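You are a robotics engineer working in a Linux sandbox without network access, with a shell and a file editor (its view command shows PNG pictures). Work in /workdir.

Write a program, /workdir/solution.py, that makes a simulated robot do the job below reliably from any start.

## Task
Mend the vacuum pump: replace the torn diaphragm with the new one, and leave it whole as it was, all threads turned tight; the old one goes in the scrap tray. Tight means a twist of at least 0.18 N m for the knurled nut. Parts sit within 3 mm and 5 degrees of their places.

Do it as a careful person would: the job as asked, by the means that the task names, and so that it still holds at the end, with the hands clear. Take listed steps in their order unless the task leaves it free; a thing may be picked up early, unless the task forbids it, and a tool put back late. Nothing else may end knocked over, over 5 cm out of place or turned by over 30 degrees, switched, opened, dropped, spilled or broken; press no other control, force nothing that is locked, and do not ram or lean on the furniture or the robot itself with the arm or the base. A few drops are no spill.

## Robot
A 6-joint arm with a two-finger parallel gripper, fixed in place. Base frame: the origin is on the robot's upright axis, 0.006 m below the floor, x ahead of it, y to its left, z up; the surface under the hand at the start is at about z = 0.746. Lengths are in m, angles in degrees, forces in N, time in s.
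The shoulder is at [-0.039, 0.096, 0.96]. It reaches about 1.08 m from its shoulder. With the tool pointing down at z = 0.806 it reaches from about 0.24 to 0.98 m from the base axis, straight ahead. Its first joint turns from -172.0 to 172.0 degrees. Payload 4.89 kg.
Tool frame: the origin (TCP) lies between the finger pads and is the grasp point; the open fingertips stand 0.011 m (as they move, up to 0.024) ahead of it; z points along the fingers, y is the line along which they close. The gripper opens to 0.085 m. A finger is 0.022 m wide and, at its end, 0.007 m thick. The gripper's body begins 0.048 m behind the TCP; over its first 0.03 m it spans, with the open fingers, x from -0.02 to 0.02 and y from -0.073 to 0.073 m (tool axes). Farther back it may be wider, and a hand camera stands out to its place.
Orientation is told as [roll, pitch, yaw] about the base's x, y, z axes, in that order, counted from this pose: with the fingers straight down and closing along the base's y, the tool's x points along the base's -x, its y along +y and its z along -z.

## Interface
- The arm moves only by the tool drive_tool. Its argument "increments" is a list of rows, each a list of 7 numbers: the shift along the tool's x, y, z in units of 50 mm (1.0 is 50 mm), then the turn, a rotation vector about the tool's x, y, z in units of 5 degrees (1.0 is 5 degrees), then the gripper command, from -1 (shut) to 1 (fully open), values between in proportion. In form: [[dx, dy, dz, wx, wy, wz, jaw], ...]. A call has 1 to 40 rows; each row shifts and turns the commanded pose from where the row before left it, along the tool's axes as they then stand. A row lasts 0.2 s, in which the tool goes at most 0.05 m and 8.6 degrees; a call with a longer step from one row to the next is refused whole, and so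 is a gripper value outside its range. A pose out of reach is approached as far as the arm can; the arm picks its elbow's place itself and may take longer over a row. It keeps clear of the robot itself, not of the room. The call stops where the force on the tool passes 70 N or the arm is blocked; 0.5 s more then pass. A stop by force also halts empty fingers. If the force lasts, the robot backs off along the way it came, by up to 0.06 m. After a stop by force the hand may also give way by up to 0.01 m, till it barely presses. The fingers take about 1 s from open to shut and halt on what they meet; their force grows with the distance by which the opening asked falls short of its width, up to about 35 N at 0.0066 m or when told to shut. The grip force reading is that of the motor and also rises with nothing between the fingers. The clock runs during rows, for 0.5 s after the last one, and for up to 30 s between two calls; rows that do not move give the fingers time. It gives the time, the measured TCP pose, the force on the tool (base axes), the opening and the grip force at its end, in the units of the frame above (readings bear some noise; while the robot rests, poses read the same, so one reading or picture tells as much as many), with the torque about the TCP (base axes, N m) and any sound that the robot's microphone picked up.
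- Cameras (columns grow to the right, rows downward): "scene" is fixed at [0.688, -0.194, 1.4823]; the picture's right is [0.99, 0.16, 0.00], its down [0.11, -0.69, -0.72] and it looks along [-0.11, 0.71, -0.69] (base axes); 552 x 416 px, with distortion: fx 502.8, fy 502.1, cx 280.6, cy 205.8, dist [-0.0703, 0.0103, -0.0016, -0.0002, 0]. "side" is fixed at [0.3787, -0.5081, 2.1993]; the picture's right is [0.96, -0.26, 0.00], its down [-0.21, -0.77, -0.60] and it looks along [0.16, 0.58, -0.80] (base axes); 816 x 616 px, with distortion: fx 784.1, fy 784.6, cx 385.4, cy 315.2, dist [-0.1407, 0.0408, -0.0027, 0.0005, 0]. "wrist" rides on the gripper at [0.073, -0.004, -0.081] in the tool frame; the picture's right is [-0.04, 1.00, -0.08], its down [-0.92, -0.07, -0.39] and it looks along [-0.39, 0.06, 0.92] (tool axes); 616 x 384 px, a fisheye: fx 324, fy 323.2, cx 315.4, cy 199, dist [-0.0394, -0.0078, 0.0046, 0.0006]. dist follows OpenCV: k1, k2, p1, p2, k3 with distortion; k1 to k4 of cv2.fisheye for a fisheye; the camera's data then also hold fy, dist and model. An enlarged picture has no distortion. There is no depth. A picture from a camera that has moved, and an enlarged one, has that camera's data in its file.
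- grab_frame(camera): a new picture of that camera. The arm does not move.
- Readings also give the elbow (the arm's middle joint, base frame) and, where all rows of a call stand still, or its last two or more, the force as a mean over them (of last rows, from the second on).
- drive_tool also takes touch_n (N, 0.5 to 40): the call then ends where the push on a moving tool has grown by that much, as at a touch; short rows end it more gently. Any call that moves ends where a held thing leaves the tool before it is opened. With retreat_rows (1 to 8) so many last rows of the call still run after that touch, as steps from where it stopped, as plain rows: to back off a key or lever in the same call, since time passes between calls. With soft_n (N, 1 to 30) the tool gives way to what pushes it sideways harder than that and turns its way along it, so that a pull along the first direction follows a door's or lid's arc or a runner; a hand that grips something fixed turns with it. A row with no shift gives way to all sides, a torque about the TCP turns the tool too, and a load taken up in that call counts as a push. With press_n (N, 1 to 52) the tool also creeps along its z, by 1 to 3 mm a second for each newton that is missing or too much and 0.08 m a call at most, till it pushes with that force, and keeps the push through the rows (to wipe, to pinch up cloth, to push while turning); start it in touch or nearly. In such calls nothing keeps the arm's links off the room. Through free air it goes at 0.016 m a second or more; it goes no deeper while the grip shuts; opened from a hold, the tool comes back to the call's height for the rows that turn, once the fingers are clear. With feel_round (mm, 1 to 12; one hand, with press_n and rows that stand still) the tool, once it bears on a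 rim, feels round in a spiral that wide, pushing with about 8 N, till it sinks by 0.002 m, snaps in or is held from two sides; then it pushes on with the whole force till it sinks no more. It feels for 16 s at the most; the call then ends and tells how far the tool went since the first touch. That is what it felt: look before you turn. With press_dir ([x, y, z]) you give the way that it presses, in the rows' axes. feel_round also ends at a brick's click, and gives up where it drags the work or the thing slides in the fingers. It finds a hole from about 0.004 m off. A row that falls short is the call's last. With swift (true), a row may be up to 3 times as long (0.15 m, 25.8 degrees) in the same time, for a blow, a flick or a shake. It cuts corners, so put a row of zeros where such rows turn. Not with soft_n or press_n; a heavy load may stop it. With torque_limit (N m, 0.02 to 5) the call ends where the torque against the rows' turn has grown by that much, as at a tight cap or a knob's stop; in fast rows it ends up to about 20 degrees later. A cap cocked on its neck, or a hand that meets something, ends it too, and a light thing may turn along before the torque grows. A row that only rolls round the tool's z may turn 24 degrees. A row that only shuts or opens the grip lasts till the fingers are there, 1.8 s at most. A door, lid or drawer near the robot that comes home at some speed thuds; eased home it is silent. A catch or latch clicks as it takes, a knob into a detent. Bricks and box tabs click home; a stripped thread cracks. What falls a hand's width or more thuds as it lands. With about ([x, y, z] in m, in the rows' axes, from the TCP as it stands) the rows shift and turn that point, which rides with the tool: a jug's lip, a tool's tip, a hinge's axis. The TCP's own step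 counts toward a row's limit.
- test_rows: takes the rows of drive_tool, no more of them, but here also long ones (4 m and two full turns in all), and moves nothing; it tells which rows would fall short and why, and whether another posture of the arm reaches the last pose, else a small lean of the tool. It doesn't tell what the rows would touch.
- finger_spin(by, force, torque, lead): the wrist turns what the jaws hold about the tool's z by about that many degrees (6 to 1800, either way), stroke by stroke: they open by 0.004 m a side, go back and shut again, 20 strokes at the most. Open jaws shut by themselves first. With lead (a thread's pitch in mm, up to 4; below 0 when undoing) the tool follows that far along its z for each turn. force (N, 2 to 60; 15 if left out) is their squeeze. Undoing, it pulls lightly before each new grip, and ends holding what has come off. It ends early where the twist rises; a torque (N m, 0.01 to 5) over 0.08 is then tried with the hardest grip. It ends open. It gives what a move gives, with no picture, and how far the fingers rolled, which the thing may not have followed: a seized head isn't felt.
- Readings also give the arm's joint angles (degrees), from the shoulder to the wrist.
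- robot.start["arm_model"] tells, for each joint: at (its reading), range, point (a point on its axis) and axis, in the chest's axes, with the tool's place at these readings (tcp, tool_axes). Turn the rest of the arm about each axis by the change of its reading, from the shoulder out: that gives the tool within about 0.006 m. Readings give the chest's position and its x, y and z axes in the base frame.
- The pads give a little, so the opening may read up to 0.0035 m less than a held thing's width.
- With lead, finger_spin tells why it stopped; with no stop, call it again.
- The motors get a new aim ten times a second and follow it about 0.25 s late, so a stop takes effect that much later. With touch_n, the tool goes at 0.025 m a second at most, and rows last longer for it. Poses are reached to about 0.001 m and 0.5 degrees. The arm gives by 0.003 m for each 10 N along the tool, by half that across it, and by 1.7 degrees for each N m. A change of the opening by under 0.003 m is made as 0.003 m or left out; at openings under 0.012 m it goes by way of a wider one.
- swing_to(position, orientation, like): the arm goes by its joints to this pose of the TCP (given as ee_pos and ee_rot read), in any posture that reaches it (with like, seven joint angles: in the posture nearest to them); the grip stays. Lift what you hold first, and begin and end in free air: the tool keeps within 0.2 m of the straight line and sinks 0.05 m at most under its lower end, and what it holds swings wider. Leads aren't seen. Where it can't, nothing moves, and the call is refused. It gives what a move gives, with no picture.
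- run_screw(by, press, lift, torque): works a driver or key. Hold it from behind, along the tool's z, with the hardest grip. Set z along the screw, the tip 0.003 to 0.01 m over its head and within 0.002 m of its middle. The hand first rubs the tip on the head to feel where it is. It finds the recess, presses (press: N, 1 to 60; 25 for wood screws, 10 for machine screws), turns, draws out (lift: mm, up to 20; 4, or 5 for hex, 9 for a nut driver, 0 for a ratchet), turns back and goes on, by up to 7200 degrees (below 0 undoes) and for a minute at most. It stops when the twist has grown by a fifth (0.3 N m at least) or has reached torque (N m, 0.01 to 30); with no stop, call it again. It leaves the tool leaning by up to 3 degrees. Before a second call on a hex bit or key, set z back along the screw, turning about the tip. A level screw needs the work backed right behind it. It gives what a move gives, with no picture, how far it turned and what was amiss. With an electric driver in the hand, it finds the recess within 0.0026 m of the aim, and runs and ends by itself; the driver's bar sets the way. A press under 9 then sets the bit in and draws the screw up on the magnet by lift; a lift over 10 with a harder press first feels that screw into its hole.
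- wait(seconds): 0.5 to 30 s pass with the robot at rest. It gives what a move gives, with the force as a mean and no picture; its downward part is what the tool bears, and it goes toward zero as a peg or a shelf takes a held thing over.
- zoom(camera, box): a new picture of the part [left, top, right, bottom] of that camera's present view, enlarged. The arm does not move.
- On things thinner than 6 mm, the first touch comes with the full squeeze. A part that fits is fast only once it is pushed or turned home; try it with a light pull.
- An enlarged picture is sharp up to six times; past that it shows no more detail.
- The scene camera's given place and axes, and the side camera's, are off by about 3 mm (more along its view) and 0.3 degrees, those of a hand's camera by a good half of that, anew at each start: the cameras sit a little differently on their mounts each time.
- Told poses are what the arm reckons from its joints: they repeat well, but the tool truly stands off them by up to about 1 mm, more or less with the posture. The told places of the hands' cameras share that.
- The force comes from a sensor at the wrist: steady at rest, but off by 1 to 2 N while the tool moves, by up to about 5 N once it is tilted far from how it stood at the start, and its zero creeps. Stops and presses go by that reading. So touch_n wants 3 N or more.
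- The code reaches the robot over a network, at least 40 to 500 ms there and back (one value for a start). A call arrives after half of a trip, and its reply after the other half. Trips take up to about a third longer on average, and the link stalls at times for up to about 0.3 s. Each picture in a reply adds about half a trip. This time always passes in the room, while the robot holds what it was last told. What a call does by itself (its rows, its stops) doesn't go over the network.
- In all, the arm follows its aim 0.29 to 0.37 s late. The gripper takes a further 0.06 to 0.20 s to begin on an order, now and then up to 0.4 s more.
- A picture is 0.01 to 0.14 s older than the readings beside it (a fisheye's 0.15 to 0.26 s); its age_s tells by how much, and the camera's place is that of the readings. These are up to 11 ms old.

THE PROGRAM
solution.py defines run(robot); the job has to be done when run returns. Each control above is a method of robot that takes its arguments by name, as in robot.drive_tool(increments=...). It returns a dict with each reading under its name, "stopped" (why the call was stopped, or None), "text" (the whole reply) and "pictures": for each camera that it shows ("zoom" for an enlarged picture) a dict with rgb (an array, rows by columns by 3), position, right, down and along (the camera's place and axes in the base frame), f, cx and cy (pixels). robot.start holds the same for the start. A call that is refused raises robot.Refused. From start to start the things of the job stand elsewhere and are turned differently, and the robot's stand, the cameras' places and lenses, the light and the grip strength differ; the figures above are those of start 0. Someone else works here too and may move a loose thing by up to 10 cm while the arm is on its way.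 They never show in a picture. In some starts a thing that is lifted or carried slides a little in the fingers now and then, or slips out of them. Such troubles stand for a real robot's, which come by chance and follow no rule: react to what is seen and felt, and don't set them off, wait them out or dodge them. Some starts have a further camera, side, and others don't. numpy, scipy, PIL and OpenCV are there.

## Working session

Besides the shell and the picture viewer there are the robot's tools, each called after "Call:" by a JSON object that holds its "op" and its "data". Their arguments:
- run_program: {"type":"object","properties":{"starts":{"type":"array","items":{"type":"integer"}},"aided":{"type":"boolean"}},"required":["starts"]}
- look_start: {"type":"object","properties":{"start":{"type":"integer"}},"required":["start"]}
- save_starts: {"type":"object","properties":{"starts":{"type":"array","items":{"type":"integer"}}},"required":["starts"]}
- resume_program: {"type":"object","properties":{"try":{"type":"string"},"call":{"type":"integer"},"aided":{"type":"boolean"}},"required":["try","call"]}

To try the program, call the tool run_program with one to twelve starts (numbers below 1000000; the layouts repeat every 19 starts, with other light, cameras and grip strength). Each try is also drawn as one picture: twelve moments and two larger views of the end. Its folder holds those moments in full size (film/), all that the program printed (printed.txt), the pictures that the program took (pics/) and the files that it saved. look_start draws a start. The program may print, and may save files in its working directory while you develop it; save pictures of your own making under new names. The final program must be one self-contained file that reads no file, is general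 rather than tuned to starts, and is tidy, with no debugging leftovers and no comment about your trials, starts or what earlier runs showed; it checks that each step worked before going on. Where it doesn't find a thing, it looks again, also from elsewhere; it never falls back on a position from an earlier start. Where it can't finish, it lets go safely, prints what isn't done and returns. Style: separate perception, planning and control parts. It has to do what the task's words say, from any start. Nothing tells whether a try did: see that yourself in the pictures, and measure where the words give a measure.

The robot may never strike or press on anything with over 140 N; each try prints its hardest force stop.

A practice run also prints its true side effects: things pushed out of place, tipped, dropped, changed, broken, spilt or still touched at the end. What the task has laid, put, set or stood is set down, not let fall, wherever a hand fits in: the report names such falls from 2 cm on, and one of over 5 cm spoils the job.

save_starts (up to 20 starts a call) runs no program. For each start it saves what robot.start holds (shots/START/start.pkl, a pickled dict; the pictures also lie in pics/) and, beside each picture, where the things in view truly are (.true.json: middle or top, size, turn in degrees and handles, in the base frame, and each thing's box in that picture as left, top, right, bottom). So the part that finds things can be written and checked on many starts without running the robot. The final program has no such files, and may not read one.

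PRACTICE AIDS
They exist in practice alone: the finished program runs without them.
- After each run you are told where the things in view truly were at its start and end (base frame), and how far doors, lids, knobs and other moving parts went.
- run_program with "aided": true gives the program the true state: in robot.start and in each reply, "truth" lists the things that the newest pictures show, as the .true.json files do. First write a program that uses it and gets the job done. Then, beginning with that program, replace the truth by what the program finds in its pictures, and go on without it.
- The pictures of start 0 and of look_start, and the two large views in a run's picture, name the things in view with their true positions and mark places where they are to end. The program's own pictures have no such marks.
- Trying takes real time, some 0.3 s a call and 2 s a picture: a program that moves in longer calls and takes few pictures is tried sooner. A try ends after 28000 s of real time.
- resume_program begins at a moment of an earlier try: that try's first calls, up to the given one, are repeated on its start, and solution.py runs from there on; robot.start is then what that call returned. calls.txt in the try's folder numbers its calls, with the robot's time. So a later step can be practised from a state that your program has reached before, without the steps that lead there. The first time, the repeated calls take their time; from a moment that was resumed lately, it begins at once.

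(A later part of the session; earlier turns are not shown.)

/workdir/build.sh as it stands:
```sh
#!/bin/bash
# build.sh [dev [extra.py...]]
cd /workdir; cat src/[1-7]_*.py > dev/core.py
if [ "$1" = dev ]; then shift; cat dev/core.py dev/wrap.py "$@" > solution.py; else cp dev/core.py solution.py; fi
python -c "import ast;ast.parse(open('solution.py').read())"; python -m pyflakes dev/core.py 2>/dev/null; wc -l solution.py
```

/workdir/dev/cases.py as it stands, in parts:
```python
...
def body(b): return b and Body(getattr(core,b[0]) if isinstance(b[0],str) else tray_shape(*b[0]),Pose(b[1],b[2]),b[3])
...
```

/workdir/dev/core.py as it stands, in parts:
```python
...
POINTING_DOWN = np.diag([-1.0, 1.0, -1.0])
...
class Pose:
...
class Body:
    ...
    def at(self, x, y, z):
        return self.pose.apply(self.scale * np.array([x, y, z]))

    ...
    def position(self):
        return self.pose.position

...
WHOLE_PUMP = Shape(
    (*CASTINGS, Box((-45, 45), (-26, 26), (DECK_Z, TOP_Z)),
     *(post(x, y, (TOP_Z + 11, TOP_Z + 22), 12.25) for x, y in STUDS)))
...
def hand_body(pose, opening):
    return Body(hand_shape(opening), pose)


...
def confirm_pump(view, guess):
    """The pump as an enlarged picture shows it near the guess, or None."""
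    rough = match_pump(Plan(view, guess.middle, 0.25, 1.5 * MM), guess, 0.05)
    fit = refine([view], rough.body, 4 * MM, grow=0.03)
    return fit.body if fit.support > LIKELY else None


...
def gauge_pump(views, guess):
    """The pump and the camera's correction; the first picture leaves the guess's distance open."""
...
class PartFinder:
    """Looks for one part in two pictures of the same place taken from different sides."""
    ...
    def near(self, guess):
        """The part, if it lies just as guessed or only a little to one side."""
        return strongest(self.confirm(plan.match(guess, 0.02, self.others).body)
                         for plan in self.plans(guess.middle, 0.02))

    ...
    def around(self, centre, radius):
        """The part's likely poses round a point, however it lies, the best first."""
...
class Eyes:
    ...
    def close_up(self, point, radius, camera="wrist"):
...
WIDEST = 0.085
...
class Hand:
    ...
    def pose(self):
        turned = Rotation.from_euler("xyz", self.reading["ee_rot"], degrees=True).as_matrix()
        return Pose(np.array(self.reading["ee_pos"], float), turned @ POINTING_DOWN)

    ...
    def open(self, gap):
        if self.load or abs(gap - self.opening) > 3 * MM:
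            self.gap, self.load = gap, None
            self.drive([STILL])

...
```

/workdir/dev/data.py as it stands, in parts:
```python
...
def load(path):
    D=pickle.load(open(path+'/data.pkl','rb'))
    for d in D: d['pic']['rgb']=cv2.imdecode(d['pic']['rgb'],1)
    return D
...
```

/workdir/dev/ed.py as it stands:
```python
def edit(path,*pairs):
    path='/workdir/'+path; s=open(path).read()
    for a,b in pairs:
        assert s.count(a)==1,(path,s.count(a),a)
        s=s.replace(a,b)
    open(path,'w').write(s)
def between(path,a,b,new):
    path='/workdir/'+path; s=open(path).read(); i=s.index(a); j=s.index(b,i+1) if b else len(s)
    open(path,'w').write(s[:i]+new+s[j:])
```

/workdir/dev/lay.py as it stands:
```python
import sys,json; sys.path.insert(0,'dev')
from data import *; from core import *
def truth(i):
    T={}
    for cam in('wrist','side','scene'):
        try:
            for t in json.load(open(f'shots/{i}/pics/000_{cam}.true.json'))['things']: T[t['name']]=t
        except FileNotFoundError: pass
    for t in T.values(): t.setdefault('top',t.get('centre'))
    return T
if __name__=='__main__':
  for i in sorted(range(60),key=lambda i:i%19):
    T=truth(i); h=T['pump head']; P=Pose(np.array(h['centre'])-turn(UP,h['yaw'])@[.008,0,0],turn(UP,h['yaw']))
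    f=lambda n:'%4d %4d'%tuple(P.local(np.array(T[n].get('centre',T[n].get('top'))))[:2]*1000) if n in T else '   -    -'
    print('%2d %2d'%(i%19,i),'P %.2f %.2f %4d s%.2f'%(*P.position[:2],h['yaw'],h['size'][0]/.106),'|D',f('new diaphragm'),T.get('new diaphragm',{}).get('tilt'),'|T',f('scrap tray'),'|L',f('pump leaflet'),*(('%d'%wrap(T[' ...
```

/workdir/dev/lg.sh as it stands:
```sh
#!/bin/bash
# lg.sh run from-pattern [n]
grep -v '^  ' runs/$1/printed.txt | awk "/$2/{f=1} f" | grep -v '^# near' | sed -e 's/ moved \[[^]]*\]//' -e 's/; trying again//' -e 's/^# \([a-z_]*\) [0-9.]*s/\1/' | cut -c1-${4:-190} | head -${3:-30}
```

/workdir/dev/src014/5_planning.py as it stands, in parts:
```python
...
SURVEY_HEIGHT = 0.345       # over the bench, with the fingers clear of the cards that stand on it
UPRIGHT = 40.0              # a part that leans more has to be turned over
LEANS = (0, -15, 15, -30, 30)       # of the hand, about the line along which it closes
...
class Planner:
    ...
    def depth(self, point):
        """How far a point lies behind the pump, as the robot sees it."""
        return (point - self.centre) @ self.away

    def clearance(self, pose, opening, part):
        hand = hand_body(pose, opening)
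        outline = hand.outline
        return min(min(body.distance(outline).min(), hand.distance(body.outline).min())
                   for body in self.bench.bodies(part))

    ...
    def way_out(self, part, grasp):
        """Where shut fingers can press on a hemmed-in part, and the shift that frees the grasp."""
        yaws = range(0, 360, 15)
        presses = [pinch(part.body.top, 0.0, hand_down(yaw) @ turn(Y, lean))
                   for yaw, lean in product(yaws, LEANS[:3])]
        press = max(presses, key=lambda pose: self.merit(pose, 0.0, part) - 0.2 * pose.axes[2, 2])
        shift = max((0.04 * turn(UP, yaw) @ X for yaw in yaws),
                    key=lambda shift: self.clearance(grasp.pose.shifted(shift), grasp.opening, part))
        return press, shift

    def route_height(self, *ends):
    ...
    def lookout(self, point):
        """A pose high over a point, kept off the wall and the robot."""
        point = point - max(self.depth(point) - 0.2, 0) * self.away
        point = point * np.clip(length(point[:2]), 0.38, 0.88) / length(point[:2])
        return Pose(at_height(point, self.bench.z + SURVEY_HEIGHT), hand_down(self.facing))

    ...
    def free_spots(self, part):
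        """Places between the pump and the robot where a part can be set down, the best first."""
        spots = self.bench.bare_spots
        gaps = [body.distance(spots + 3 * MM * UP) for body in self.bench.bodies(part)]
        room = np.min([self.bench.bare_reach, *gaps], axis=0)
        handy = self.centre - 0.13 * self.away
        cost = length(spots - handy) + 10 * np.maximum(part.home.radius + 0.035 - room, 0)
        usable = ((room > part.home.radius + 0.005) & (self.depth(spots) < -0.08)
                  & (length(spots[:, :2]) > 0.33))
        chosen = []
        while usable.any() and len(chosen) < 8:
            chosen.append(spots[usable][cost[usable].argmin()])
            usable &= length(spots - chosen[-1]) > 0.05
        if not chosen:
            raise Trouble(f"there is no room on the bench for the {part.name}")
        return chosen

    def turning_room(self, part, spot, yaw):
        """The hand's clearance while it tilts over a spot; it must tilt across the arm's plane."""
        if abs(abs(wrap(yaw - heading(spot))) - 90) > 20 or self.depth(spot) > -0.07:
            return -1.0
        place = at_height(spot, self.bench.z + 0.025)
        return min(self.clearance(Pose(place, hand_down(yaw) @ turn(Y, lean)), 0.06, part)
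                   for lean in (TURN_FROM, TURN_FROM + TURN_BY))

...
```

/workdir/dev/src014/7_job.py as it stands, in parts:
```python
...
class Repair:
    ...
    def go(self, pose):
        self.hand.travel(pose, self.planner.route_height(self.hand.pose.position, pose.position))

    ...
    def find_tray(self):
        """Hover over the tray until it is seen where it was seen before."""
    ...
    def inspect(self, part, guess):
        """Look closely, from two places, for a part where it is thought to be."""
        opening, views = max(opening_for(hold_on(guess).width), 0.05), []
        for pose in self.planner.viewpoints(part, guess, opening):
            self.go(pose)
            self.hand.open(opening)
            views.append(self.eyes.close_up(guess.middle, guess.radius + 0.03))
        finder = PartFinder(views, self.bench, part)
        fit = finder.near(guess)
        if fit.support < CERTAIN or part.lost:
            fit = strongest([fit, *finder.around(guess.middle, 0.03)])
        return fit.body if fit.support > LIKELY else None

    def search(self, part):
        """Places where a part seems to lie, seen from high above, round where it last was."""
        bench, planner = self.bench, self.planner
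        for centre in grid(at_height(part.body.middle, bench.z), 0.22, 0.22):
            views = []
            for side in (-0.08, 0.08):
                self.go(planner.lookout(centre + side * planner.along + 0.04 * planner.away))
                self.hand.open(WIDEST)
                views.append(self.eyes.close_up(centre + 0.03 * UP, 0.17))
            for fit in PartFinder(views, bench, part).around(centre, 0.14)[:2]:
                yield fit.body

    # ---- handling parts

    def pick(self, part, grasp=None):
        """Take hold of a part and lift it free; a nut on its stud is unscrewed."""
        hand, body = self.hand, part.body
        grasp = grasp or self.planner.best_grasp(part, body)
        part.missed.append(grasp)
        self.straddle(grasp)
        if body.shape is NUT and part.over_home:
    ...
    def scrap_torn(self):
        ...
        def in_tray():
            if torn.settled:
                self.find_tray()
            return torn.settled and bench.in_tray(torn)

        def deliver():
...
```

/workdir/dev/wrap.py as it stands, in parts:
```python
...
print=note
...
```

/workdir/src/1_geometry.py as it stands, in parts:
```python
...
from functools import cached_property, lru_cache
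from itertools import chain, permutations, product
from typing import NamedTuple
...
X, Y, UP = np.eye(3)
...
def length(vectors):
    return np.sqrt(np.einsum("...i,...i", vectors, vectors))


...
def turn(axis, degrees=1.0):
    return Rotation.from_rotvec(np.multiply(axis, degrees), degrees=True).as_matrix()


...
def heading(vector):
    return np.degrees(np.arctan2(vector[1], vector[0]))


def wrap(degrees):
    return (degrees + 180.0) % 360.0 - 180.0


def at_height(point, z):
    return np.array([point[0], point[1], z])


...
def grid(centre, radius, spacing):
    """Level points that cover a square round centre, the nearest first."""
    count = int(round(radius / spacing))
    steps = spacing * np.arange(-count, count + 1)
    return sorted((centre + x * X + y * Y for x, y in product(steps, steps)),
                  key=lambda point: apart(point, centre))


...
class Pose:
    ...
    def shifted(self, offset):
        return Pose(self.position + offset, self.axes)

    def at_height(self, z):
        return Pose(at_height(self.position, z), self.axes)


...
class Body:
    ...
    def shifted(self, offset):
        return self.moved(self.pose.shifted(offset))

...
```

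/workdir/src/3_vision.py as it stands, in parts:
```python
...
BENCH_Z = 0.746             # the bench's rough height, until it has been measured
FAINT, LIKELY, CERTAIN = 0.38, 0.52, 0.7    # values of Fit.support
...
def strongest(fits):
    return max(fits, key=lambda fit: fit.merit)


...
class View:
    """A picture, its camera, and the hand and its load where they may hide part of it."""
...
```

```bash
cd /workdir && python - <<'E'
import sys; sys.path.insert(0,'dev')
from ed import *
edit('src/5_planning.py',
('''UPRIGHT = 40.0 ''','''ROOMY = 0.41, 0.85          # the distances from the robot at which the arm can tilt the hand far
UPRIGHT = 40.0 '''),
('''        shift = max((0.04 * turn(UP, yaw) @ X for yaw in yaws),
                    key=lambda shift: self.clearance(grasp.pose.shifted(shift), grasp.opening, part))
        return press, shift
''','''        shifts = [far * turn(UP, yaw) @ X for far, yaw in product((0.02, 0.04), yaws)]
        return press, max(shifts, key=gain)
'''),
('''        yaws = range(0, 360, 15)
        presses =''','''        def gain(shift):
            room = self.clearance(grasp.pose.shifted(shift), grasp.opening, part)
            return min(room, 0.012) - 0.2 * length(shift)

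        yaws = range(0, 360, 15)
        presses ='''),
('''        handy = self.centre - 0.13 * self.away
        cost = length(spots - handy) + 10 * np.maximum(part.home.radius + 0.035 - room, 0)
        usable = ((room > part.home.radius + 0.005) & (self.depth(spots) < -0.08)
                  & (length(spots[:, :2]) > 0.33))
''','''        handy, out = self.centre - 0.13 * self.away, length(spots[:, :2])
        cost = (length(spots - handy) + 10 * np.maximum(part.home.radius + 0.035 - room, 0)
                + 5 * np.maximum(ROOMY[0] + 0.02 - out, 0))
        usable = (room > part.home.radius + 0.005) & (self.depth(spots) < -0.08) & (out > 0.33)
'''),
('''        if abs(abs(wrap(yaw - heading(spot))) - 90) > 20 or self.depth(spot) > -0.07:
            return -1.0
''','''        across = abs(abs(wrap(yaw - heading(spot))) - 90) < 20
        if not (across and self.depth(spot) < -0.07 and ROOMY[0] < length(spot[:2]) < ROOMY[1]):
            return -1.0
'''))
between('src/7_job.py','    def search(self, part):','    # ---- handling parts','''    def search(self, part):
        """Places where a part seems to lie, seen from above: round where it was, then round the pump."""
        bench, planner = self.bench, self.planner
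        last = at_height(part.body.middle, bench.z)
        centres = (last, *grid(last, 0.22, 0.22), *grid(bench.pump.position, 0.15, 0.15))
        for centre, sideways in zip(centres, cycle((planner.along, planner.away))):
            views = []
            for side in (-0.08, 0.08):
                self.go(planner.lookout(centre + side * sideways + 0.04 * planner.away))
                self.hand.open(WIDEST)
                views.append(self.eyes.close_up(centre + 0.03 * UP, 0.17))
            for fit in PartFinder(views, bench, part).around(centre, 0.14)[:2]:
                yield fit.body

''')
edit('src/7_job.py',
('''            fit = strongest([fit, *finder.around(guess.middle, 0.03)])
        return fit.body if fit.support > LIKELY else None
''','''            fits += finder.around(guess.middle, 0.03)
        likely = [fit for fit in fits if fit.support > LIKELY]
        return strongest(likely).body if likely else None
'''),
('''        fit = finder.near(guess)
        if fit.support < CERTAIN or part.lost:''','''        fits = [finder.near(guess)]
        if fits[0].support < CERTAIN or part.lost:'''),
('''            if torn.settled:
                self.find_tray()
            return torn.settled and bench.in_tray(torn)
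''','''            """One that fell in is taken up again and set down, unless the fingers can't get at it."""
            if not torn.settled and len(torn.missed) < 4:
                return False
            self.find_tray()
            return bench.in_tray(torn)
'''))
edit('src/1_geometry.py',('import chain, permutations','import chain, cycle, permutations'))
E
```

```text
(no output)
```

```bash
cut -c1-420 /tmp/g3.txt | grep -v '0.14 FALSE'
```

```text
014-0.4 nut 0.14 RANK 90 [(24, 0.49, 6), (-8, 0.43, 90)]
014-0.5 nut 0.14 RANK 90 [(147, 0.68, 65), (43, 0.52, 90)]
014-0.9 diaphragm 0.14 TILT 129 [(41, 0.56, 139), (-31, 0.4, 138)]
014-13.15 head 0.14 TILT 0 [(447, 0.75, 180)]
014-13.73 nut 0.03 FALSE 180 [(6, 0.4, 90)]
014-14.24 nut 0.03 FALSE 61 [(-34, 0.39, 90)]
014-14.30 nut 0.03 FALSE 61 [(79, 0.41, 90)]
014-15.2 nut 0.14 MISS 65 []
014-20.5 head 0.03 FALSE None [(432, 0.82, 180)]
014-20.7 diaphragm 0.03 FALSE None [(200, 0.98, 179)]
014-20.9 diaphragm 0.03 FALSE None [(168, 0.67, 138)]
014-4.10 head 0.14 MISS 33 []
014-9.14 nut 0.14 TILT 90 [(-15, 0.39, 45)]
diap/0.03/FALSE=2 diap/0.03/ok=20 diap/0.03/ok+=1 diap/0.14/TILT=1 diap/0.14/ok=15 diap/0.14/ok+=2 head/0.03/FALSE=1 head/0.03/ok=16 head/0.14/MISS=1 head/0.14/TILT=1 head/0.14/ok=14 nut/0.03/FALSE=3 nut/0.03/none=9 nut/0.03/ok=26 nut/0.14/FALSE=14 nut/0.14/MISS=1 nut/0.14/RANK=2 nut/0.14/TILT=1 nut/0.14/none=6 nut/0.14/ok=28 nut/0.14/ok+=1 mean t 14.1
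('diaphragm', 0.03, False) 38 67 97
('diaphragm', 0.03, True) 68 73 76 86 86 88 89 90 90 90 91 92 94 94 94 94 96 97 97 98 98
('diaphragm', 0.14, False) 40
('diaphragm', 0.14, True) 48 56 71 73 75 77 77 79 80 81 81 82 82 83 84 85 85 86
('head', 0.03, False) 82
('head', 0.03, True) 67 72 73 76 77 78 79 81 82 84 84 85 85 88 89 91
('head', 0.14, False) 40 49
('head', 0.14, True) 65 66 67 68 68 69 74 76 77 77 77 78 78 78 82
('nut', 0.03, False) 38 39 40 40
('nut', 0.03, True) 57 67 71 74 75 75 75 75 79 82 84 84 87 91 91 91 92 92 93 94 94 94 95 98 98 98
('nut', 0.14, False) 38 38 39 39 39 39 40 40 41 42 43 44 44 45 48 48 50 55 59 59 61 67 73
('nut', 0.14, True) 38 38 42 43 43 48 49 49 51 53 54 55 56 57 57 58 59 62 62 62 62 64 65 67 68 69 69 69 70 72 72 73 74 74 74 75 77 79
```

```bash
cd /workdir && ./build.sh dev && cat > dev/g5.py <<'E'
from cases import *
import re
from lay import truth
S=[]; fe=core.fit_edges
def spy(*a,**k): r=fe(*a,**k); S.append(r[1]); return r
core.fit_edges=spy
for run in sorted(glob.glob('runs/01[34]_*')):
    i=int(re.findall(r'\d+',run)[-1]); rec=pickle.load(open(run+'/rec.pkl','rb'))[:40]
    h=truth(i)['pump head']; s=h['size'][0]/106; R=turn(UP,h['yaw']); P=Body(WHOLE_PUMP,Pose(np.array(h['centre'])-R@np.array([8,0,69])*s,R),s)
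    V=[]
    for j,(n,k,o) in enumerate(rec):
        if n!='zoom': continue
        p=dict(o['pictures']['zoom']); p['rgb']=cv2.imdecode(p['rgb'],1); q=[o for _,_,o in rec[:j] if 'ee_pos' in o][-1]
        V.append(View(p) if k['camera']!='wrist' else View(p,None,[hand_body(Pose(np.array(q['ee_pos']),Rotation.from_euler('xyz',q['ee_rot'],degrees=True).as_matrix()@POINTING_DOWN),q['opening'])]))
    S.clear(); g=confirm_pump(V[0],P.shifted([.01,.01,BENCH_Z-P.position[2]])); g=confirm_pump(V[1],g or P); a=[round(f.support,2) for f in S]; S.clear()
    p,c=gauge_pump(V[1:5],g or P)
    print(i,a,round(strongest(S).support,2),np.round((p.at(0,0,81)-P.at(0,0,81))*1000,1),round(p.scale/P.scale,3),round(wrap(p.yaw-P.yaw),1),flush=True)
E
python dev/g5.py
```

```text
1851 solution.py
1 [0.64, 0.78] 0.75 [-0.5  0.2 -0.5] 0.997 0.0
10 [0.7, 0.81] 0.83 [-0.3  0.   3.7] 1.0 -0.6
11 [0.75, 0.84] 0.79 [-0.2  0.6 -1.4] 1.006 -0.5
12 [0.79, 0.81] 0.83 [ 0.4 -0.   1.9] 0.998 -0.0
14 [0.7, 0.85] 0.81 [-0.3  0.2 -0.2] 0.997 0.4
16 [0.73, 0.75] 0.76 [0.  0.4 2.6] 0.997 0.2
17 [0.74, 0.77] 0.73 [ 1.  -0.6 -2.1] 1.002 -0.6
3 [0.69, 0.82] 0.83 [-0.4 -0.3 -2.7] 1.002 -0.2
5 [0.76, 0.77] 0.81 [-0.5  0.6  1.3] 1.0 0.7
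7 [0.71, 0.73] 0.78 [ 0.4 -0.6  4.1] 0.993 -0.0
8 [0.61, 0.76] 0.83 [-0.2 -0.8  0.4] 0.998 -0.4
9 [0.77, 0.77] 0.74 [-0.   0.4  0.6] 1.003 -0.1
0 [0.76, 0.75] 0.76 [ 0.3 -0.6  2.6] 0.995 -0.1
11 [0.75, 0.83] 0.79 [-0.2  0.5 -2.7] 1.007 -0.5
13 [0.71, 0.81] 0.83 [-0.4  0.4  3. ] 0.993 0.3
14 [0.7, 0.84] 0.82 [-0.3  0.2  2. ] 0.996 0.5
15 [0.71, 0.88] 0.82 [ 0.5 -0.6 -0.2] 0.994 0.4
18 [0.65, 0.81] 0.82 [-0.9  0.3  1.6] 0.996 -0.1
2 [0.7, 0.82] 0.76 [ 0.4 -0.5  1.2] 1.003 -0.5
20 [0.69, 0.76] 0.76 [-0.1 -0.5  0.7] 0.999 0.0
24 [0.67, 0.75] 0.79 [-0.3  0.5  3. ] 0.998 0.4
4 [0.74, 0.83] 0.79 [ 0.3 -0.1 -1. ] 0.997 -0.0
6 [0.78, 0.84] 0.82 [-0.4  0.3  0.9] 1.003 -0.4
9 [0.77, 0.77] 0.73 [-0.   0.3  0.7] 1.003 -0.3
```

Call:
{"op": "run_program", "data": {"starts": [100,101,102,103,104,105,106,107,108,109,110,111], "aided": false}}

```text
start 100: the program ran to its end; ended at 1214 s after 335 calls; force stops 0; side effects: none; picture: runs/015_start100/film.png
truly, at the start (base frame, m): new diaphragm middle [0.736, -0.205, 0.756], turned -31.0 degrees; pump head middle [0.575, -0.229, 0.819], turned -94.0 degrees; knurled nut middle [0.578, -0.184, 0.844], turned 134.0 degrees; knurled nut middle [0.582, -0.257, 0.844], turned 125.0 degrees; scrap tray top [0.646, -0.343, 0.752], turned 169.0 degrees
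truly, at the end (base frame, m): new diaphragm middle [0.575, -0.22, 0.809], turned -60.0 degrees; pump head middle [0.574, -0.229, 0.819], turned -94.0 degrees; knurled nut middle [0.578, -0.184, 0.843], turned -102.0 degrees; knurled nut middle [0.582, -0.257, 0.843], turned -101.0 degrees; torn diaphragm middle [0.646, -0.343, 0.763], turned -56.0 degrees; scrap tray top [0.646, -0.343, 0.752], turned 169.0 degrees; scrap tray middle [0.646, -0.343, 0.761], turned 169.0 degrees; pump leaflet middle [0.893, -0.176, 0.876], turned -91.0 degrees; brown banana plug middle [0.595, -0.512, 0.751], turned 60.0 degrees; white banana plug middle [0.634, -0.574, 0.751], turned 61.0 degrees; blue banana plug middle [0.552, -0.558, 0.751], turned 101.0 degrees; yellow banana plug middle [0.513, -0.528, 0.751], turned 86.0 degrees
                                                                                                                                                                                                                                                                                                                                                                                                                                                                                                                                                                                                                                                                                                                                                                                                                                                                                                                                                                                                                                                                                                                                                                                                                                                                                                                                                                                                                                                                                                                                                                                                                             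                                                                                                                                                                                                                                                                                                                                                                                                                                                                                                                                                                                                                                                                                                                                                                                                                                                                                                                               
t 1213.7 calls 335 The pump is mended.

start 101: the program ran to its end; ended at 1292 s after 348 calls; force stops 0; side effects: none; picture: runs/015_start101/film.png
truly, at the start (base frame, m): new diaphragm middle [0.261, 0.363, 0.751], turned 49.0 degrees; pump head middle [0.135, 0.529, 0.808], turned -4.0 degrees; knurled nut middle [0.094, 0.532, 0.83], turned -4.0 degrees; knurled nut middle [0.16, 0.535, 0.831], turned -114.0 degrees; scrap tray top [0.327, 0.52, 0.745], turned 165.0 degrees; scrap tray middle [0.327, 0.52, 0.753], turned 165.0 degrees; yellow banana plug middle [0.436, 0.462, 0.747], turned 176.0 degrees; red banana plug middle [0.457, 0.36, 0.747], turned 156.0 degrees; brown banana plug middle [0.442, 0.534, 0.747], turned 176.0 degrees; blue banana plug middle [0.499, 0.451, 0.747], turned -142.0 degrees; white banana plug middle [0.429, 0.597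, 0.747], turned -151.0 degrees
truly, at the end (base frame, m): new diaphragm middle [0.126, 0.529, 0.799], turned 19.0 degrees; pump head middle [0.135, 0.529, 0.808], turned -4.0 degrees; knurled nut middle [0.094, 0.532, 0.83], turned -121.0 degrees; knurled nut middle [0.16, 0.535, 0.83], turned -137.0 degrees; torn diaphragm middle [0.328, 0.52, 0.755], turned 11.0 degrees; scrap tray top [0.327, 0.52, 0.745], turned 165.0 degrees; scrap tray middle [0.327, 0.52, 0.753], turned 165.0 degrees; white banana plug middle [0.429, 0.597, 0.747], turned -151.0 degrees; brown banana plug middle [0.442, 0.534, 0.747], turned 176.0 degrees; yellow banana plug middle [0.436, 0.462, 0.747], turned 176.0 degrees; blue banana plug middle [0.499, 0.451, 0.747], turned -142.0 degrees; red banana plug middle [0.457, 0.36, 0.747], turned 156.0 degrees
                                                                                                                                                                                                                                                                                                                                                                                                                                                                                                                                                                                                                                                                                                                                                                                                                                                                                                                                                                                                                                                                                                                                                                                                                                                                                                                                                                                                                                                                                                                                                                                                          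                                                                                                                                                                                                                                                                                                                                                                                                                                                                                                                                                                                                                                                                                                                                                                                                                                                                                                                            
t 1291.7 calls 348 motor-side nut fell | The pump is mended.

start 102: the program ran to its end; ended at 1699 s after 474 calls; force stops 0; side effects: none; picture: runs/015_start102/film.png
truly, at the start (base frame, m): new diaphragm middle [0.8, -0.454, 0.741], turned 134.0 degrees; pump head middle [0.58, -0.185, 0.801], turned -101.0 degrees; knurled nut middle [0.588, -0.143, 0.825], turned -101.0 degrees; knurled nut middle [0.584, -0.213, 0.825], turned -101.0 degrees; scrap tray top [0.58, -0.339, 0.735], turned -113.0 degrees
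truly, at the end (base frame, m): pump head middle [0.581, -0.185, 0.801], turned -101.0 degrees; knurled nut middle [0.588, -0.143, 0.825], turned -19.0 degrees; knurled nut middle [0.584, -0.213, 0.825], turned -74.0 degrees; torn diaphragm middle [0.58, -0.339, 0.745], turned -101.0 degrees; scrap tray top [0.58, -0.339, 0.735], turned -113.0 degrees; scrap tray middle [0.58, -0.339, 0.743], turned -113.0 degrees; white banana plug middle [0.623, -0.469, 0.737], turned 52.0 degrees; yellow banana plug middle [0.494, -0.454, 0.737], turned 49.0 degrees; brown banana plug middle [0.579, -0.526, 0.737], turned 89.0 degrees; blue banana plug middle [0.514, -0.498, 0.737], turned 79.0 degrees; red banana plug middle [0.44, -0.446, 0.737], turned 64.0 degrees; pump leaflet middle [0.859, -0.145, 0.858], turned -107.0 degrees
                                                                                                                                                                                                                                                                                                                                                                                                                                                                                                                                                                                                                                                                                                                                                                                                                                                                                                                                                                                                                                                                                                                                                                                                                                                                                                                                                                                                                                                                                                                                                                                                                             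                                                                                                                                                                                                                                                                                                                                                                                                                                                                                                                                                                                                                                                                                                                                                                                                                                                       
t 1698.7 calls 474 motor-side nut fell | motor-side nut: the fingers did not close on it | The pump is mended.

start 103: the program ran to its end; ended at 1358 s after 342 calls; force stops 0; side effects: none; picture: runs/015_start103/film.png
truly, at the start (base frame, m): new diaphragm middle [0.589, -0.29, 0.747], turned -155.0 degrees; pump head middle [0.597, -0.072, 0.807], turned -91.0 degrees; knurled nut middle [0.598, -0.028, 0.83], turned -91.0 degrees; knurled nut middle [0.605, -0.099, 0.83], turned -91.0 degrees; scrap tray top [0.702, -0.139, 0.741], turned -116.0 degrees; yellow banana plug middle [0.533, -0.311, 0.742], turned 133.0 degrees; red banana plug middle [0.445, -0.384, 0.742], turned 76.0 degrees; blue banana plug middle [0.591, -0.442, 0.742], turned 126.0 degrees; brown banana plug middle [0.652, -0.393, 0.742], turned 126.0 degrees; white banana plug middle [0.69, -0.368, 0.742], turned 101.0 degrees; scrap tray middle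 [0.702, -0.139, 0.75], turned -116.0 degrees
truly, at the end (base frame, m): new diaphragm middle [0.597, -0.063, 0.798], turned 175.0 degrees; pump head middle [0.598, -0.071, 0.807], turned -91.0 degrees; knurled nut middle [0.598, -0.028, 0.83], turned -60.0 degrees; knurled nut middle [0.605, -0.099, 0.83], turned -67.0 degrees; torn diaphragm middle [0.703, -0.14, 0.751], turned -90.0 degrees; scrap tray top [0.702, -0.139, 0.741], turned -116.0 degrees; pump leaflet middle [0.891, -0.039, 0.86], turned -92.0 degrees; scrap tray middle [0.702, -0.139, 0.75], turned -116.0 degrees; white banana plug middle [0.69, -0.368, 0.742], turned 101.0 degrees; yellow banana plug middle [0.533, -0.311, 0.742], turned 133.0 degrees; brown banana plug middle [0.652, -0.393, 0.742], turned 126.0 degrees
                                                                                                                                                                                                                                                                                                                                                                                                                                                                                                                                                                                                                                                                                                                                                                                                                                                                                                                                                                                                                                                                                                                                                                                                                                                                                                                                                                                                                                                                                                                                                                                                                                                       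                                                                                                                                                                                                                                                                                                                                                                                                                                                                                                                                                                                                                                                                                                                                                                                                                                                                                                     
t 1358.0 calls 342 The pump is mended.

start 104: the program ran to its end; ended at 1615 s after 411 calls; force stops 0; side effects: none; picture: runs/015_start104/film.png
truly, at the start (base frame, m): new diaphragm middle [0.71, -0.163, 0.744], turned -54.0 degrees; pump head middle [0.713, 0.255, 0.806], turned -52.0 degrees; knurled nut middle [0.686, 0.291, 0.831], turned -52.0 degrees; knurled nut middle [0.737, 0.238, 0.831], turned -52.0 degrees; scrap tray top [0.777, 0.336, 0.736], turned 123.0 degrees; scrap tray middle [0.777, 0.336, 0.745], turned 123.0 degrees
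truly, at the end (base frame, m): new diaphragm middle [0.707, 0.262, 0.796], turned -99.0 degrees; pump head middle [0.713, 0.255, 0.806], turned -52.0 degrees; knurled nut middle [0.686, 0.291, 0.831], turned 18.0 degrees; knurled nut middle [0.737, 0.238, 0.831], turned -140.0 degrees; torn diaphragm middle [0.777, 0.336, 0.747], turned -7.0 degrees; scrap tray top [0.778, 0.336, 0.736], turned 123.0 degrees; pump leaflet middle [0.976, 0.393, 0.86], turned -53.0 degrees; scrap tray middle [0.778, 0.336, 0.745], turned 123.0 degrees
                                                                                                                                                                                                                                                                                                                                                                                                                                                                                                                                                                                                                                                                                                                                                                                                                                                                                                                                                                                                                                                                                                                                                                                                                                                                                                                                                                                                                                                                                                                                                                                                                                                                                                                                                                                                                                                                                                                                 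                                                                                                                                                                                                                                                                                                                                                                                                                                                                                                                                                                                                     
t 1615.2 calls 411 motor-side nut fell | The pump is mended.

start 105: the program ran to its end; ended at 1814 s after 440 calls; force stops 0; side effects: none; picture: runs/015_start105/film.png
truly, at the start (base frame, m): new diaphragm middle [0.33, 0.028, 0.758], turned 38.0 degrees; pump head middle [0.584, 0.044, 0.813], turned -78.0 degrees; knurled nut middle [0.576, 0.083, 0.835], turned -78.0 degrees; knurled nut middle [0.597, 0.021, 0.836], turned -94.0 degrees; scrap tray top [0.634, -0.098, 0.752], turned 21.0 degrees; red banana plug middle [0.532, -0.248, 0.754], turned 74.0 degrees; yellow banana plug middle [0.596, -0.229, 0.754], turned 92.0 degrees; scrap tray middle [0.634, -0.098, 0.76], turned 21.0 degrees; brown banana plug middle [0.668, -0.235, 0.754], turned 84.0 degrees
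truly, at the end (base frame, m): new diaphragm middle [0.583, 0.051, 0.805], turned 19.0 degrees; pump head middle [0.584, 0.043, 0.813], turned -78.0 degrees; knurled nut middle [0.576, 0.083, 0.835], turned -168.0 degrees; knurled nut middle [0.597, 0.021, 0.835], turned -144.0 degrees; torn diaphragm middle [0.632, -0.101, 0.762], turned -65.0 degrees; scrap tray top [0.634, -0.098, 0.752], turned 21.0 degrees; scrap tray middle [0.634, -0.098, 0.76], turned 21.0 degrees; brown banana plug middle [0.668, -0.235, 0.754], turned 84.0 degrees; yellow banana plug middle [0.596, -0.229, 0.754], turned 92.0 degrees; pump leaflet middle [0.864, 0.108, 0.871], turned -90.0 degrees; red banana plug middle [0.532, -0.248, 0.754], turned 74.0 degrees; white banana plug middle [0.734, -0.315, 0.754], turned 155.0 degrees; blue banana plug middle [0.644, -0.325, 0.754], turned 88.0 degrees
                                                                                                                                                                                                                                                                                                                                                                                                                                                                                                                                                                                                                                                                                                                                                                                                                                                                                                                                                                                                                                                                                                                                                                                                                                                                                                                                                                                                                                                                                                                                                                 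                                                                                                                                                                                                                                                                                                                                                                                                                                                                                                                                                                                                                                                                                                                                                                                                                                                                                                                                                    
t 1813.7 calls 440 motor-side nut fell | pump head fell | The pump is mended.

start 106: the program ran to its end; ended at 1558 s after 403 calls; force stops 0; side effects: none; picture: runs/015_start106/film.png
truly, at the start (base frame, m): new diaphragm middle [0.633, -0.575, 0.742], turned -23.0 degrees; pump head middle [0.595, -0.148, 0.8], turned -82.0 degrees; knurled nut middle [0.589, -0.107, 0.824], turned -59.0 degrees; knurled nut middle [0.606, -0.173, 0.823], turned -82.0 degrees; scrap tray top [0.656, -0.326, 0.737], turned 101.0 degrees; red banana plug middle [0.509, -0.44, 0.738], turned 94.0 degrees
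truly, at the end (base frame, m): new diaphragm middle [0.593, -0.14, 0.791], turned -53.0 degrees; pump head middle [0.595, -0.149, 0.8], turned -82.0 degrees; knurled nut middle [0.589, -0.107, 0.823], turned -67.0 degrees; knurled nut middle [0.606, -0.173, 0.823], turned -4.0 degrees; torn diaphragm middle [0.657, -0.326, 0.746], turned -83.0 degrees; scrap tray top [0.656, -0.326, 0.737], turned 101.0 degrees; scrap tray middle [0.656, -0.326, 0.746], turned 101.0 degrees; brown banana plug middle [0.663, -0.447, 0.738], turned 98.0 degrees; pump leaflet middle [0.838, -0.101, 0.858], turned -86.0 degrees; blue banana plug middle [0.63, -0.468, 0.738], turned 98.0 degrees; yellow banana plug middle [0.586, -0.443, 0.738], turned 112.0 degrees; white banana plug middle [0.731, -0.5, 0.738], turned 112.0 degrees; red banana plug middle [0.509, -0.44, 0.738], turned 94.0 degrees
                                                                                                                                                                                                                                                                                                                                                                                                                                                                                                                                                                                                                                                                                                                                                                                                                                                                                                                                                                                                                                                                                                                                                                                                                                                                                                                                                                                                                                                                                                                                                                 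                                                                                                                                                                                                                                                                                                                                                                                                                                                                                                                                                                                                                                                                                                                                                                                                                                                                                                                                                                                           
t 1557.9 calls 403 The pump is mended.

start 107: the program ran to its end; ended at 1382 s after 358 calls; force stops 0; side effects: none; picture: runs/015_start107/film.png
truly, at the start (base frame, m): new diaphragm middle [0.691, -0.064, 0.749], turned -145.0 degrees; pump head middle [0.556, -0.236, 0.807], turned -95.0 degrees; knurled nut middle [0.56, -0.194, 0.831], turned 57.0 degrees; knurled nut middle [0.562, -0.263, 0.83], turned -95.0 degrees; scrap tray top [0.392, -0.24, 0.742], turned -64.0 degrees; pump leaflet middle [0.855, -0.232, 0.877], turned -94.0 degrees
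truly, at the end (base frame, m): new diaphragm middle [0.557, -0.228, 0.798], turned -160.0 degrees; pump head middle [0.557, -0.236, 0.807], turned -95.0 degrees; knurled nut middle [0.56, -0.194, 0.83], turned 178.0 degrees; knurled nut middle [0.562, -0.263, 0.83], turned -136.0 degrees; torn diaphragm middle [0.391, -0.24, 0.753], turned -81.0 degrees; scrap tray top [0.392, -0.24, 0.742], turned -64.0 degrees; scrap tray middle [0.392, -0.24, 0.751], turned -64.0 degrees
                                                                                                                                                                                                                                                                                                                                                                                                                                                                                                                                                                                                                                                                                                                                                                                                                                                                                                                                                                                                                                                                                                                                                                                                                                                                                                                                                                                                                                                                                                                                                                                                                                                                                                                                                                                                                                                                                                                                                                                             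                                                                                                                                                                                                                                                                                                                                                                                                                                                                                                                                                               
t 1381.5 calls 358 The pump is mended.

start 108: the program ran to its end; ended at 1513 s after 361 calls; force stops 0; side effects: none; picture: runs/015_start108/film.png
truly, at the start (base frame, m): new diaphragm middle [0.847, -0.111, 0.756], turned -126.0 degrees; pump head middle [0.667, -0.148, 0.809], turned -97.0 degrees; knurled nut middle [0.671, -0.109, 0.832], turned -90.0 degrees; knurled nut middle [0.671, -0.173, 0.832], turned -66.0 degrees; scrap tray top [0.724, -0.319, 0.751], turned -135.0 degrees; red banana plug middle [0.54, -0.426, 0.752], turned 105.0 degrees; yellow banana plug middle [0.592, -0.41, 0.752], turned 83.0 degrees; blue banana plug middle [0.622, -0.468, 0.752], turned 83.0 degrees; brown banana plug middle [0.66, -0.457, 0.752], turned 83.0 degrees; scrap tray middle [0.724, -0.319, 0.76], turned -135.0 degrees; white banana plug middle [0.718, -0.49, 0.752], turned 114.0 degrees
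truly, at the end (base frame, m): new diaphragm middle [0.668, -0.14, 0.801], turned -153.0 degrees; pump head middle [0.666, -0.148, 0.809], turned -97.0 degrees; knurled nut middle [0.671, -0.109, 0.83], turned -129.0 degrees; knurled nut middle [0.671, -0.173, 0.83], turned -129.0 degrees; torn diaphragm middle [0.725, -0.319, 0.76], turned -68.0 degrees; scrap tray top [0.724, -0.319, 0.751], turned -135.0 degrees; scrap tray middle [0.724, -0.319, 0.76], turned -135.0 degrees; pump leaflet middle [0.979, -0.206, 0.871], turned -101.0 degrees; brown banana plug middle [0.66, -0.457, 0.752], turned 83.0 degrees; white banana plug middle [0.718, -0.49, 0.752], turned 114.0 degrees; yellow banana plug middle [0.592, -0.41, 0.752], turned 83.0 degrees; blue banana plug middle [0.622, -0.468, 0.752], turned 83.0 degrees; red banana plug middle [0.54, -0.426, 0.752], turned 105.0 degrees
                                                                                                                                                                                                                                                                                                                                                                                                                                                                                                                                                                                                                                                                                                                                                                                                                                                                                                                                                                                                                                                                                                                                                                                                                                                                                                                                                                                                                                                                                                                                                            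                                                                                                                                                                                                                                                                                                                                                                                                                                                                                                                                                                                                                                                                                                                                                                                                                                                                                                                                                                                                
t 1512.5 calls 361 The pump is mended.

start 109: the program ran to its end; ended at 1324 s after 351 calls; force stops 0; side effects: none; picture: runs/015_start109/film.png
truly, at the start (base frame, m): new diaphragm middle [0.731, 0.242, 0.744], turned 135.0 degrees; pump head middle [0.41, 0.596, 0.801], turned -11.0 degrees; knurled nut middle [0.369, 0.603, 0.824], turned -11.0 degrees; knurled nut middle [0.436, 0.599, 0.824], turned -147.0 degrees; scrap tray top [0.549, 0.593, 0.738], turned -118.0 degrees; red banana plug middle [0.678, 0.444, 0.74], turned 115.0 degrees; yellow banana plug middle [0.73, 0.484, 0.74], turned 154.0 degrees
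truly, at the end (base frame, m): new diaphragm middle [0.401, 0.597, 0.792], turned 105.0 degrees; pump head middle [0.41, 0.596, 0.801], turned -11.0 degrees; knurled nut middle [0.369, 0.603, 0.824], turned -108.0 degrees; knurled nut middle [0.436, 0.599, 0.824], turned -67.0 degrees; torn diaphragm middle [0.55, 0.594, 0.747], turned 49.0 degrees; scrap tray top [0.549, 0.593, 0.738], turned -118.0 degrees; scrap tray middle [0.549, 0.593, 0.746], turned -118.0 degrees; blue banana plug middle [0.673, 0.548, 0.74], turned 130.0 degrees; white banana plug middle [0.705, 0.64, 0.74], turned 102.0 degrees; brown banana plug middle [0.724, 0.587, 0.74], turned -150.0 degrees; red banana plug middle [0.678, 0.444, 0.74], turned 115.0 degrees; yellow banana plug middle [0.73, 0.484, 0.74], turned 154.0 degrees; pump leaflet middle [0.389, 0.932, 0.865], turned -10.0 degrees
                                                                                                                                                                                                                                                                                                                                                                                                                                                                                                                                                                                                                                                                                                                                                                                                                                                                                                                                                                                                                                                                                                                                                                                                                                                                                                                                                                                                                                                                                                                                                                         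                                                                                                                                                                                                                                                                                                                                                                                                                                                                                                                                                                                                                                                                                                                                                                                                                                                                                                                                                                                   
t 1324.3 calls 351 The pump is mended.

start 110: the program ran to its end; ended at 1279 s after 347 calls; force stops 0; side effects: none; picture: runs/015_start110/film.png
truly, at the start (base frame, m): new diaphragm middle [0.413, 0.019, 0.741], turned 135.0 degrees; pump head middle [0.601, -0.061, 0.803], turned -90.0 degrees; knurled nut middle [0.601, -0.017, 0.827], turned -90.0 degrees; knurled nut middle [0.61, -0.089, 0.829], turned 92.0 degrees; scrap tray top [0.711, -0.163, 0.734], turned -87.0 degrees; yellow banana plug middle [0.572, -0.326, 0.736], turned 117.0 degrees; brown banana plug middle [0.627, -0.321, 0.736], turned 86.0 degrees; scrap tray middle [0.711, -0.163, 0.743], turned -87.0 degrees; red banana plug middle [0.503, -0.439, 0.736], turned 34.0 degrees; blue banana plug middle [0.596, -0.421, 0.736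], turned 96.0 degrees; white banana plug middle [0.692, -0.349, 0.736], turned 97.0 degrees
truly, at the end (base frame, m): new diaphragm middle [0.601, -0.053, 0.793], turned 86.0 degrees; pump head middle [0.601, -0.061, 0.803], turned -90.0 degrees; knurled nut middle [0.601, -0.017, 0.827], turned -136.0 degrees; knurled nut middle [0.61, -0.089, 0.827], turned 61.0 degrees; torn diaphragm middle [0.711, -0.162, 0.745], turned -45.0 degrees; scrap tray top [0.711, -0.163, 0.734], turned -87.0 degrees; pump leaflet middle [0.908, -0.033, 0.869], turned -90.0 degrees; scrap tray middle [0.711, -0.163, 0.743], turned -87.0 degrees; white banana plug middle [0.692, -0.349, 0.736], turned 97.0 degrees; brown banana plug middle [0.627, -0.321, 0.736], turned 86.0 degrees; yellow banana plug middle [0.572, -0.326, 0.736], turned 117.0 degrees
                                                                                                                                                                                                                                                                                                                                                                                                                                                                                                                                                                                                                                                                                                                                                                                                                                                                                                                                                                                                                                                                                                                                                                                                                                                                                                                                                                                                                                                                                                                                                                                                        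                                                                                                                                                                                                                                                                                                                                                                                                                                                                                                                                                                                                                                                                                                                                                                                                                                                                                                                                                    
t 1279.3 calls 347 The pump is mended.

start 111: the program ran to its end; ended at 1238 s after 343 calls; force stops 0; side effects: none; picture: runs/015_start111/film.png
truly, at the start (base frame, m): new diaphragm middle [0.626, -0.501, 0.754], turned -79.0 degrees; pump head middle [0.505, -0.658, 0.815], turned -177.0 degrees; knurled nut middle [0.549, -0.655, 0.84], turned -19.0 degrees; knurled nut middle [0.478, -0.667, 0.84], turned 40.0 degrees; scrap tray top [0.336, -0.726, 0.748], turned -69.0 degrees; red banana plug middle [0.158, -0.544, 0.75], turned 48.0 degrees; yellow banana plug middle [0.207, -0.659, 0.75], turned -3.0 degrees
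truly, at the end (base frame, m): new diaphragm middle [0.514, -0.656, 0.805], turned -125.0 degrees; pump head middle [0.505, -0.658, 0.815], turned -177.0 degrees; knurled nut middle [0.549, -0.655, 0.839], turned 43.0 degrees; knurled nut middle [0.478, -0.667, 0.839], turned 105.0 degrees; torn diaphragm middle [0.334, -0.726, 0.758], turned 165.0 degrees; scrap tray top [0.336, -0.727, 0.748], turned -69.0 degrees; scrap tray middle [0.336, -0.727, 0.757], turned -69.0 degrees; brown banana plug middle [0.204, -0.702, 0.75], turned 3.0 degrees; white banana plug middle [0.189, -0.739, 0.75], turned 3.0 degrees; yellow banana plug middle [0.207, -0.659, 0.75], turned -3.0 degrees; pump leaflet middle [0.591, -0.95, 0.886], turned -179.0 degrees; blue banana plug middle [0.131, -0.682, 0.75], turned 15.0 degrees; red banana plug middle [0.158, -0.544, 0.75], turned 48.0 degrees
                                                                                                                                                                                                                                                                                                                                                                                                                                                                                                                                                                                                                                                                                                                                                                                                                                                                                                                                                                                                                                                                                                                                                                                                                                                                                                                                                                                                                                                                                                                                                                 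                                                                                                                                                                                                                                                                                                                                                                                                                                                                                                                                                                                                                                                                                                                                                                                                                                                                                                                                                                                           
t 1237.7 calls 343 The pump is mended.
```

```bash
cd /workdir && cat > dev/sum.sh <<'E'
#!/bin/bash
# sum.sh batch
echo "heard:"; grep -ho 'heard: [a-z, ]*' runs/$1_*/printed.txt | sort | uniq -c | tr '\n' ' '; echo
echo "proof Tz/row:"; grep -h 'torque=0.25' runs/$1_*/printed.txt | sed 's/.* Tz \([-0-9.]*\) .*j6 [-0-9.]* \(.\{0,17\}\).*/\1 \2/; s/stopped in row //' | tr '\n' '|'; echo
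for p in 'nut' 'head' 'torn diaphragm' 'new diaphragm'; do echo -n "near $p: "; grep -h "^# near.*$p" runs/$1_*/printed.txt | awk '{print $NF}' | sort -n | head -12 | tr '\n' ' '; echo; done
echo -n "load sup: "; grep -h '^# fit_load' runs/$1_*/printed.txt | awk '{print $5}' | sort -n | head -8 | tr '\n' ' '; echo
echo -n "feel_in: "; grep -c 'feel_r' runs/$1_*/printed.txt | sed 's/.*start//; s/.printed.txt//' | tr '\n' ' '; echo
echo -n "spins: "; grep -c ' finger ' runs/$1_*/printed.txt | sed 's/.*start//; s/.printed.txt//' | tr '\n' ' '; echo
echo -n "inspect NONE: "; grep -c 'inspect.*NONE' runs/$1_*/printed.txt | sed 's/.*start//; s/.printed.txt//' | tr '\n' ' '; echo
echo -n "max |F|: "; cat runs/$1_*/printed.txt | grep -o ' F [-0-9.]* [-0-9.]* [-0-9.]*' | awk '{print sqrt($2*$2+$3*$3+$4*$4)}' | sort -rn | head -6 | tr '\n' ' '; echo
E
chmod +x dev/sum.sh; dev/sum.sh 015; dev/lg.sh 015_start102 'putting the torn' 50 140
```

```text
heard:
      5 heard: thud  
proof Tz/row:
-0.21 14|-0.18 16|0.1 10|0.04 3:|-0.09 3:|-0.24 20|-0.22 2:|-0.01 4:|-0.24 11|-0.08 3:|-0.18 6:|-0.19 9:|-0.21 20|-0.26 3:|-0.32 8:|-0.32 9:|-0.16 3:|-0.27 3:|-0.19 3:|-0.23 3:|-0.26 7:|-0.26 3:|-0.24 7:|-0.21 3:|
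near nut: 0.0 0.0 0.4 0.43 0.48 0.67 0.71 0.74 0.76 0.76 0.77 0.77 
near head: 0.61 0.62 0.64 0.65 0.67 0.67 0.7 0.7 0.7 0.71 0.71 0.71 
near torn diaphragm: 0.68 0.72 0.77 0.84 0.86 0.88 0.88 0.9 0.9 0.93 0.93 0.93 
near new diaphragm: 0.0 0.8 0.91 0.92 0.93 0.94 0.95 0.96 0.96 0.96 0.96 0.96 
load sup: 0.23 0.24 0.31 0.77 0.77 0.79 0.8 0.81 
feel_in: 100:0 101:0 102:0 103:0 104:1 105:2 106:0 107:0 108:0 109:0 110:0 111:0 
spins: 100:10 101:12 102:12 103:10 104:14 105:12 106:13 107:12 108:12 109:12 110:11 111:10 
inspect NONE: 100:0 101:0 102:1 103:0 104:0 105:1 106:1 107:0 108:0 109:0 110:0 111:0 
max |F|: 15.1819 13.7525 12.1474 11.8229 11.5156 11.0277 
===== putting the torn diaphragm in the scrap tray call 130 t 678.2
inspect torn diaphragm [0.5827, -0.177, 0.7808] home [-0.4, 0.5, -0.8] tilt 0.0 
# pick torn diaphragm  lean 0 yaw -4.0 room 2.5
lower short 0.3
inspect torn diaphragm [0.5798, -0.3391, 0.7347] home [159.4, 28.3, -46.9] tilt 0.1 
===== seating the new diaphragm call 162 t 741.1
inspect new diaphragm [0.8004, -0.4536, 0.7304] home [230.0, 266.6, -51.2] tilt 0.0 
# pick new diaphragm  lean 0 yaw -4.0 room 132.5
fit_load sup 0.9 fits 1606 shift [-0.7, 0.1, 0.4] at [-0.8, 0.0, 34.0] axis [0.7, -0.1] 
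lower short -1.2
inspect new diaphragm [0.5815, -0.1769, 0.7814] home [-0.2, -0.7, -0.2] tilt 0.2 
===== putting the pump head back call 197 t 822.0
inspect pump head [0.4363, -0.0392, 0.7304] home [-108.0, -169.4, -58.4] tilt 0.1 
# pick pump head  lean 0 yaw -90.0 room 69.5
fit_load sup 0.82 fits 9 shift [-1.0, 0.1, 5.5] at [-1.1, 0.3, 35.4] axis [0.3, 0.1] 
lower short -1.1
inspect pump head [0.5828, -0.1762, 0.7883] home [-1.2, 0.4, -0.5] tilt 0.2 
===== screwing the first nut on call 227 t 878.4
inspect hose-side nut [0.4538, -0.1527, 0.7301] home [-34.9, -138.9, -83.5] tilt 0.1 
# pick hose-side nut  lean 0 yaw -4.0 room 65.8
fit_load sup 0.96 fits 9 shift [0.3, 0.0, -0.2] at [0.1, 0.1, 33.7] axis [0.1, -0.1] 
lower short -1.5
inspect hose-side nut [0.5839, -0.2131, 0.8125] home [-0.3, 0.3, -1.1] tilt 0.0 
===== screwing the second nut on call 264 t 1098.3
inspect motor-side nut [0.2576, -0.2797, 0.7421] home [197.1, -299.3, -71.5] tilt 90.0 
# pick motor-side nut  lean 0 yaw 80.0 room 203.9
lower short 0.8
around (np.float64(183.0), 0.74, [0.424, -0.093, 0.742], 90.0) TRUE []
inspect motor-side nut [0.4213, -0.1045, 0.7422] home [-5.9, -171.6, -71.4] tilt 90.0 
# pick motor-side nut turning lean -28.0 yaw -92.0 room 73.2
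lower short 1.6
inspect motor-side nut [0.424, -0.0946, 0.7291] home [-16.1, -170.9, -84.5] tilt 2.2 
# pick motor-side nut  lean 0 yaw -12.0 room 102.9
!! motor-side nut: the fingers did not close on it
around TRUE []
inspect motor-side nut NONE
around (np.float64(205.0), 0.68, [0.516, -0.101, 0.74], 65.0) TRUE []
inspect motor-side nut [0.5146, -0.1113, 0.7371] home [-17.0, -78.8, -76.5] tilt 65.0 
# pick motor-side nut  lean 0 yaw -82.0 room 6.7
lower short 0.1
inspect motor-side nut [0.4212, -0.1044, 0.7374] home [-6.0, -171.8, -76.2] tilt 64.9 
# pick motor-side nut turning lean -28.0 yaw -92.0 room 74.4
lower short 2.2
inspect motor-side nut [0.4238, -0.0956, 0.7302] home [-15.1, -170.9, -83.4] tilt 0.3 
# pick motor-side nut  lean 0 yaw -2.0 room 103.7
fit_load sup 0.96 fits 715 shift [0.1, 0.3, -0.1] at [-0.0, -0.0, 33.3] axis [-0.3, 0.0] 
lower short -1.7
inspect motor-side nut [0.5888, -0.1425, 0.8134] home [-0.3, -0.1, -0.2] tilt 0.0 
===== testing that the first nut is tight call 426 t 1620.3
inspect hose-side nut [0.584, -0.213, 0.8129] home [-0.3, 0.4, -0.7] tilt 0.0 
```

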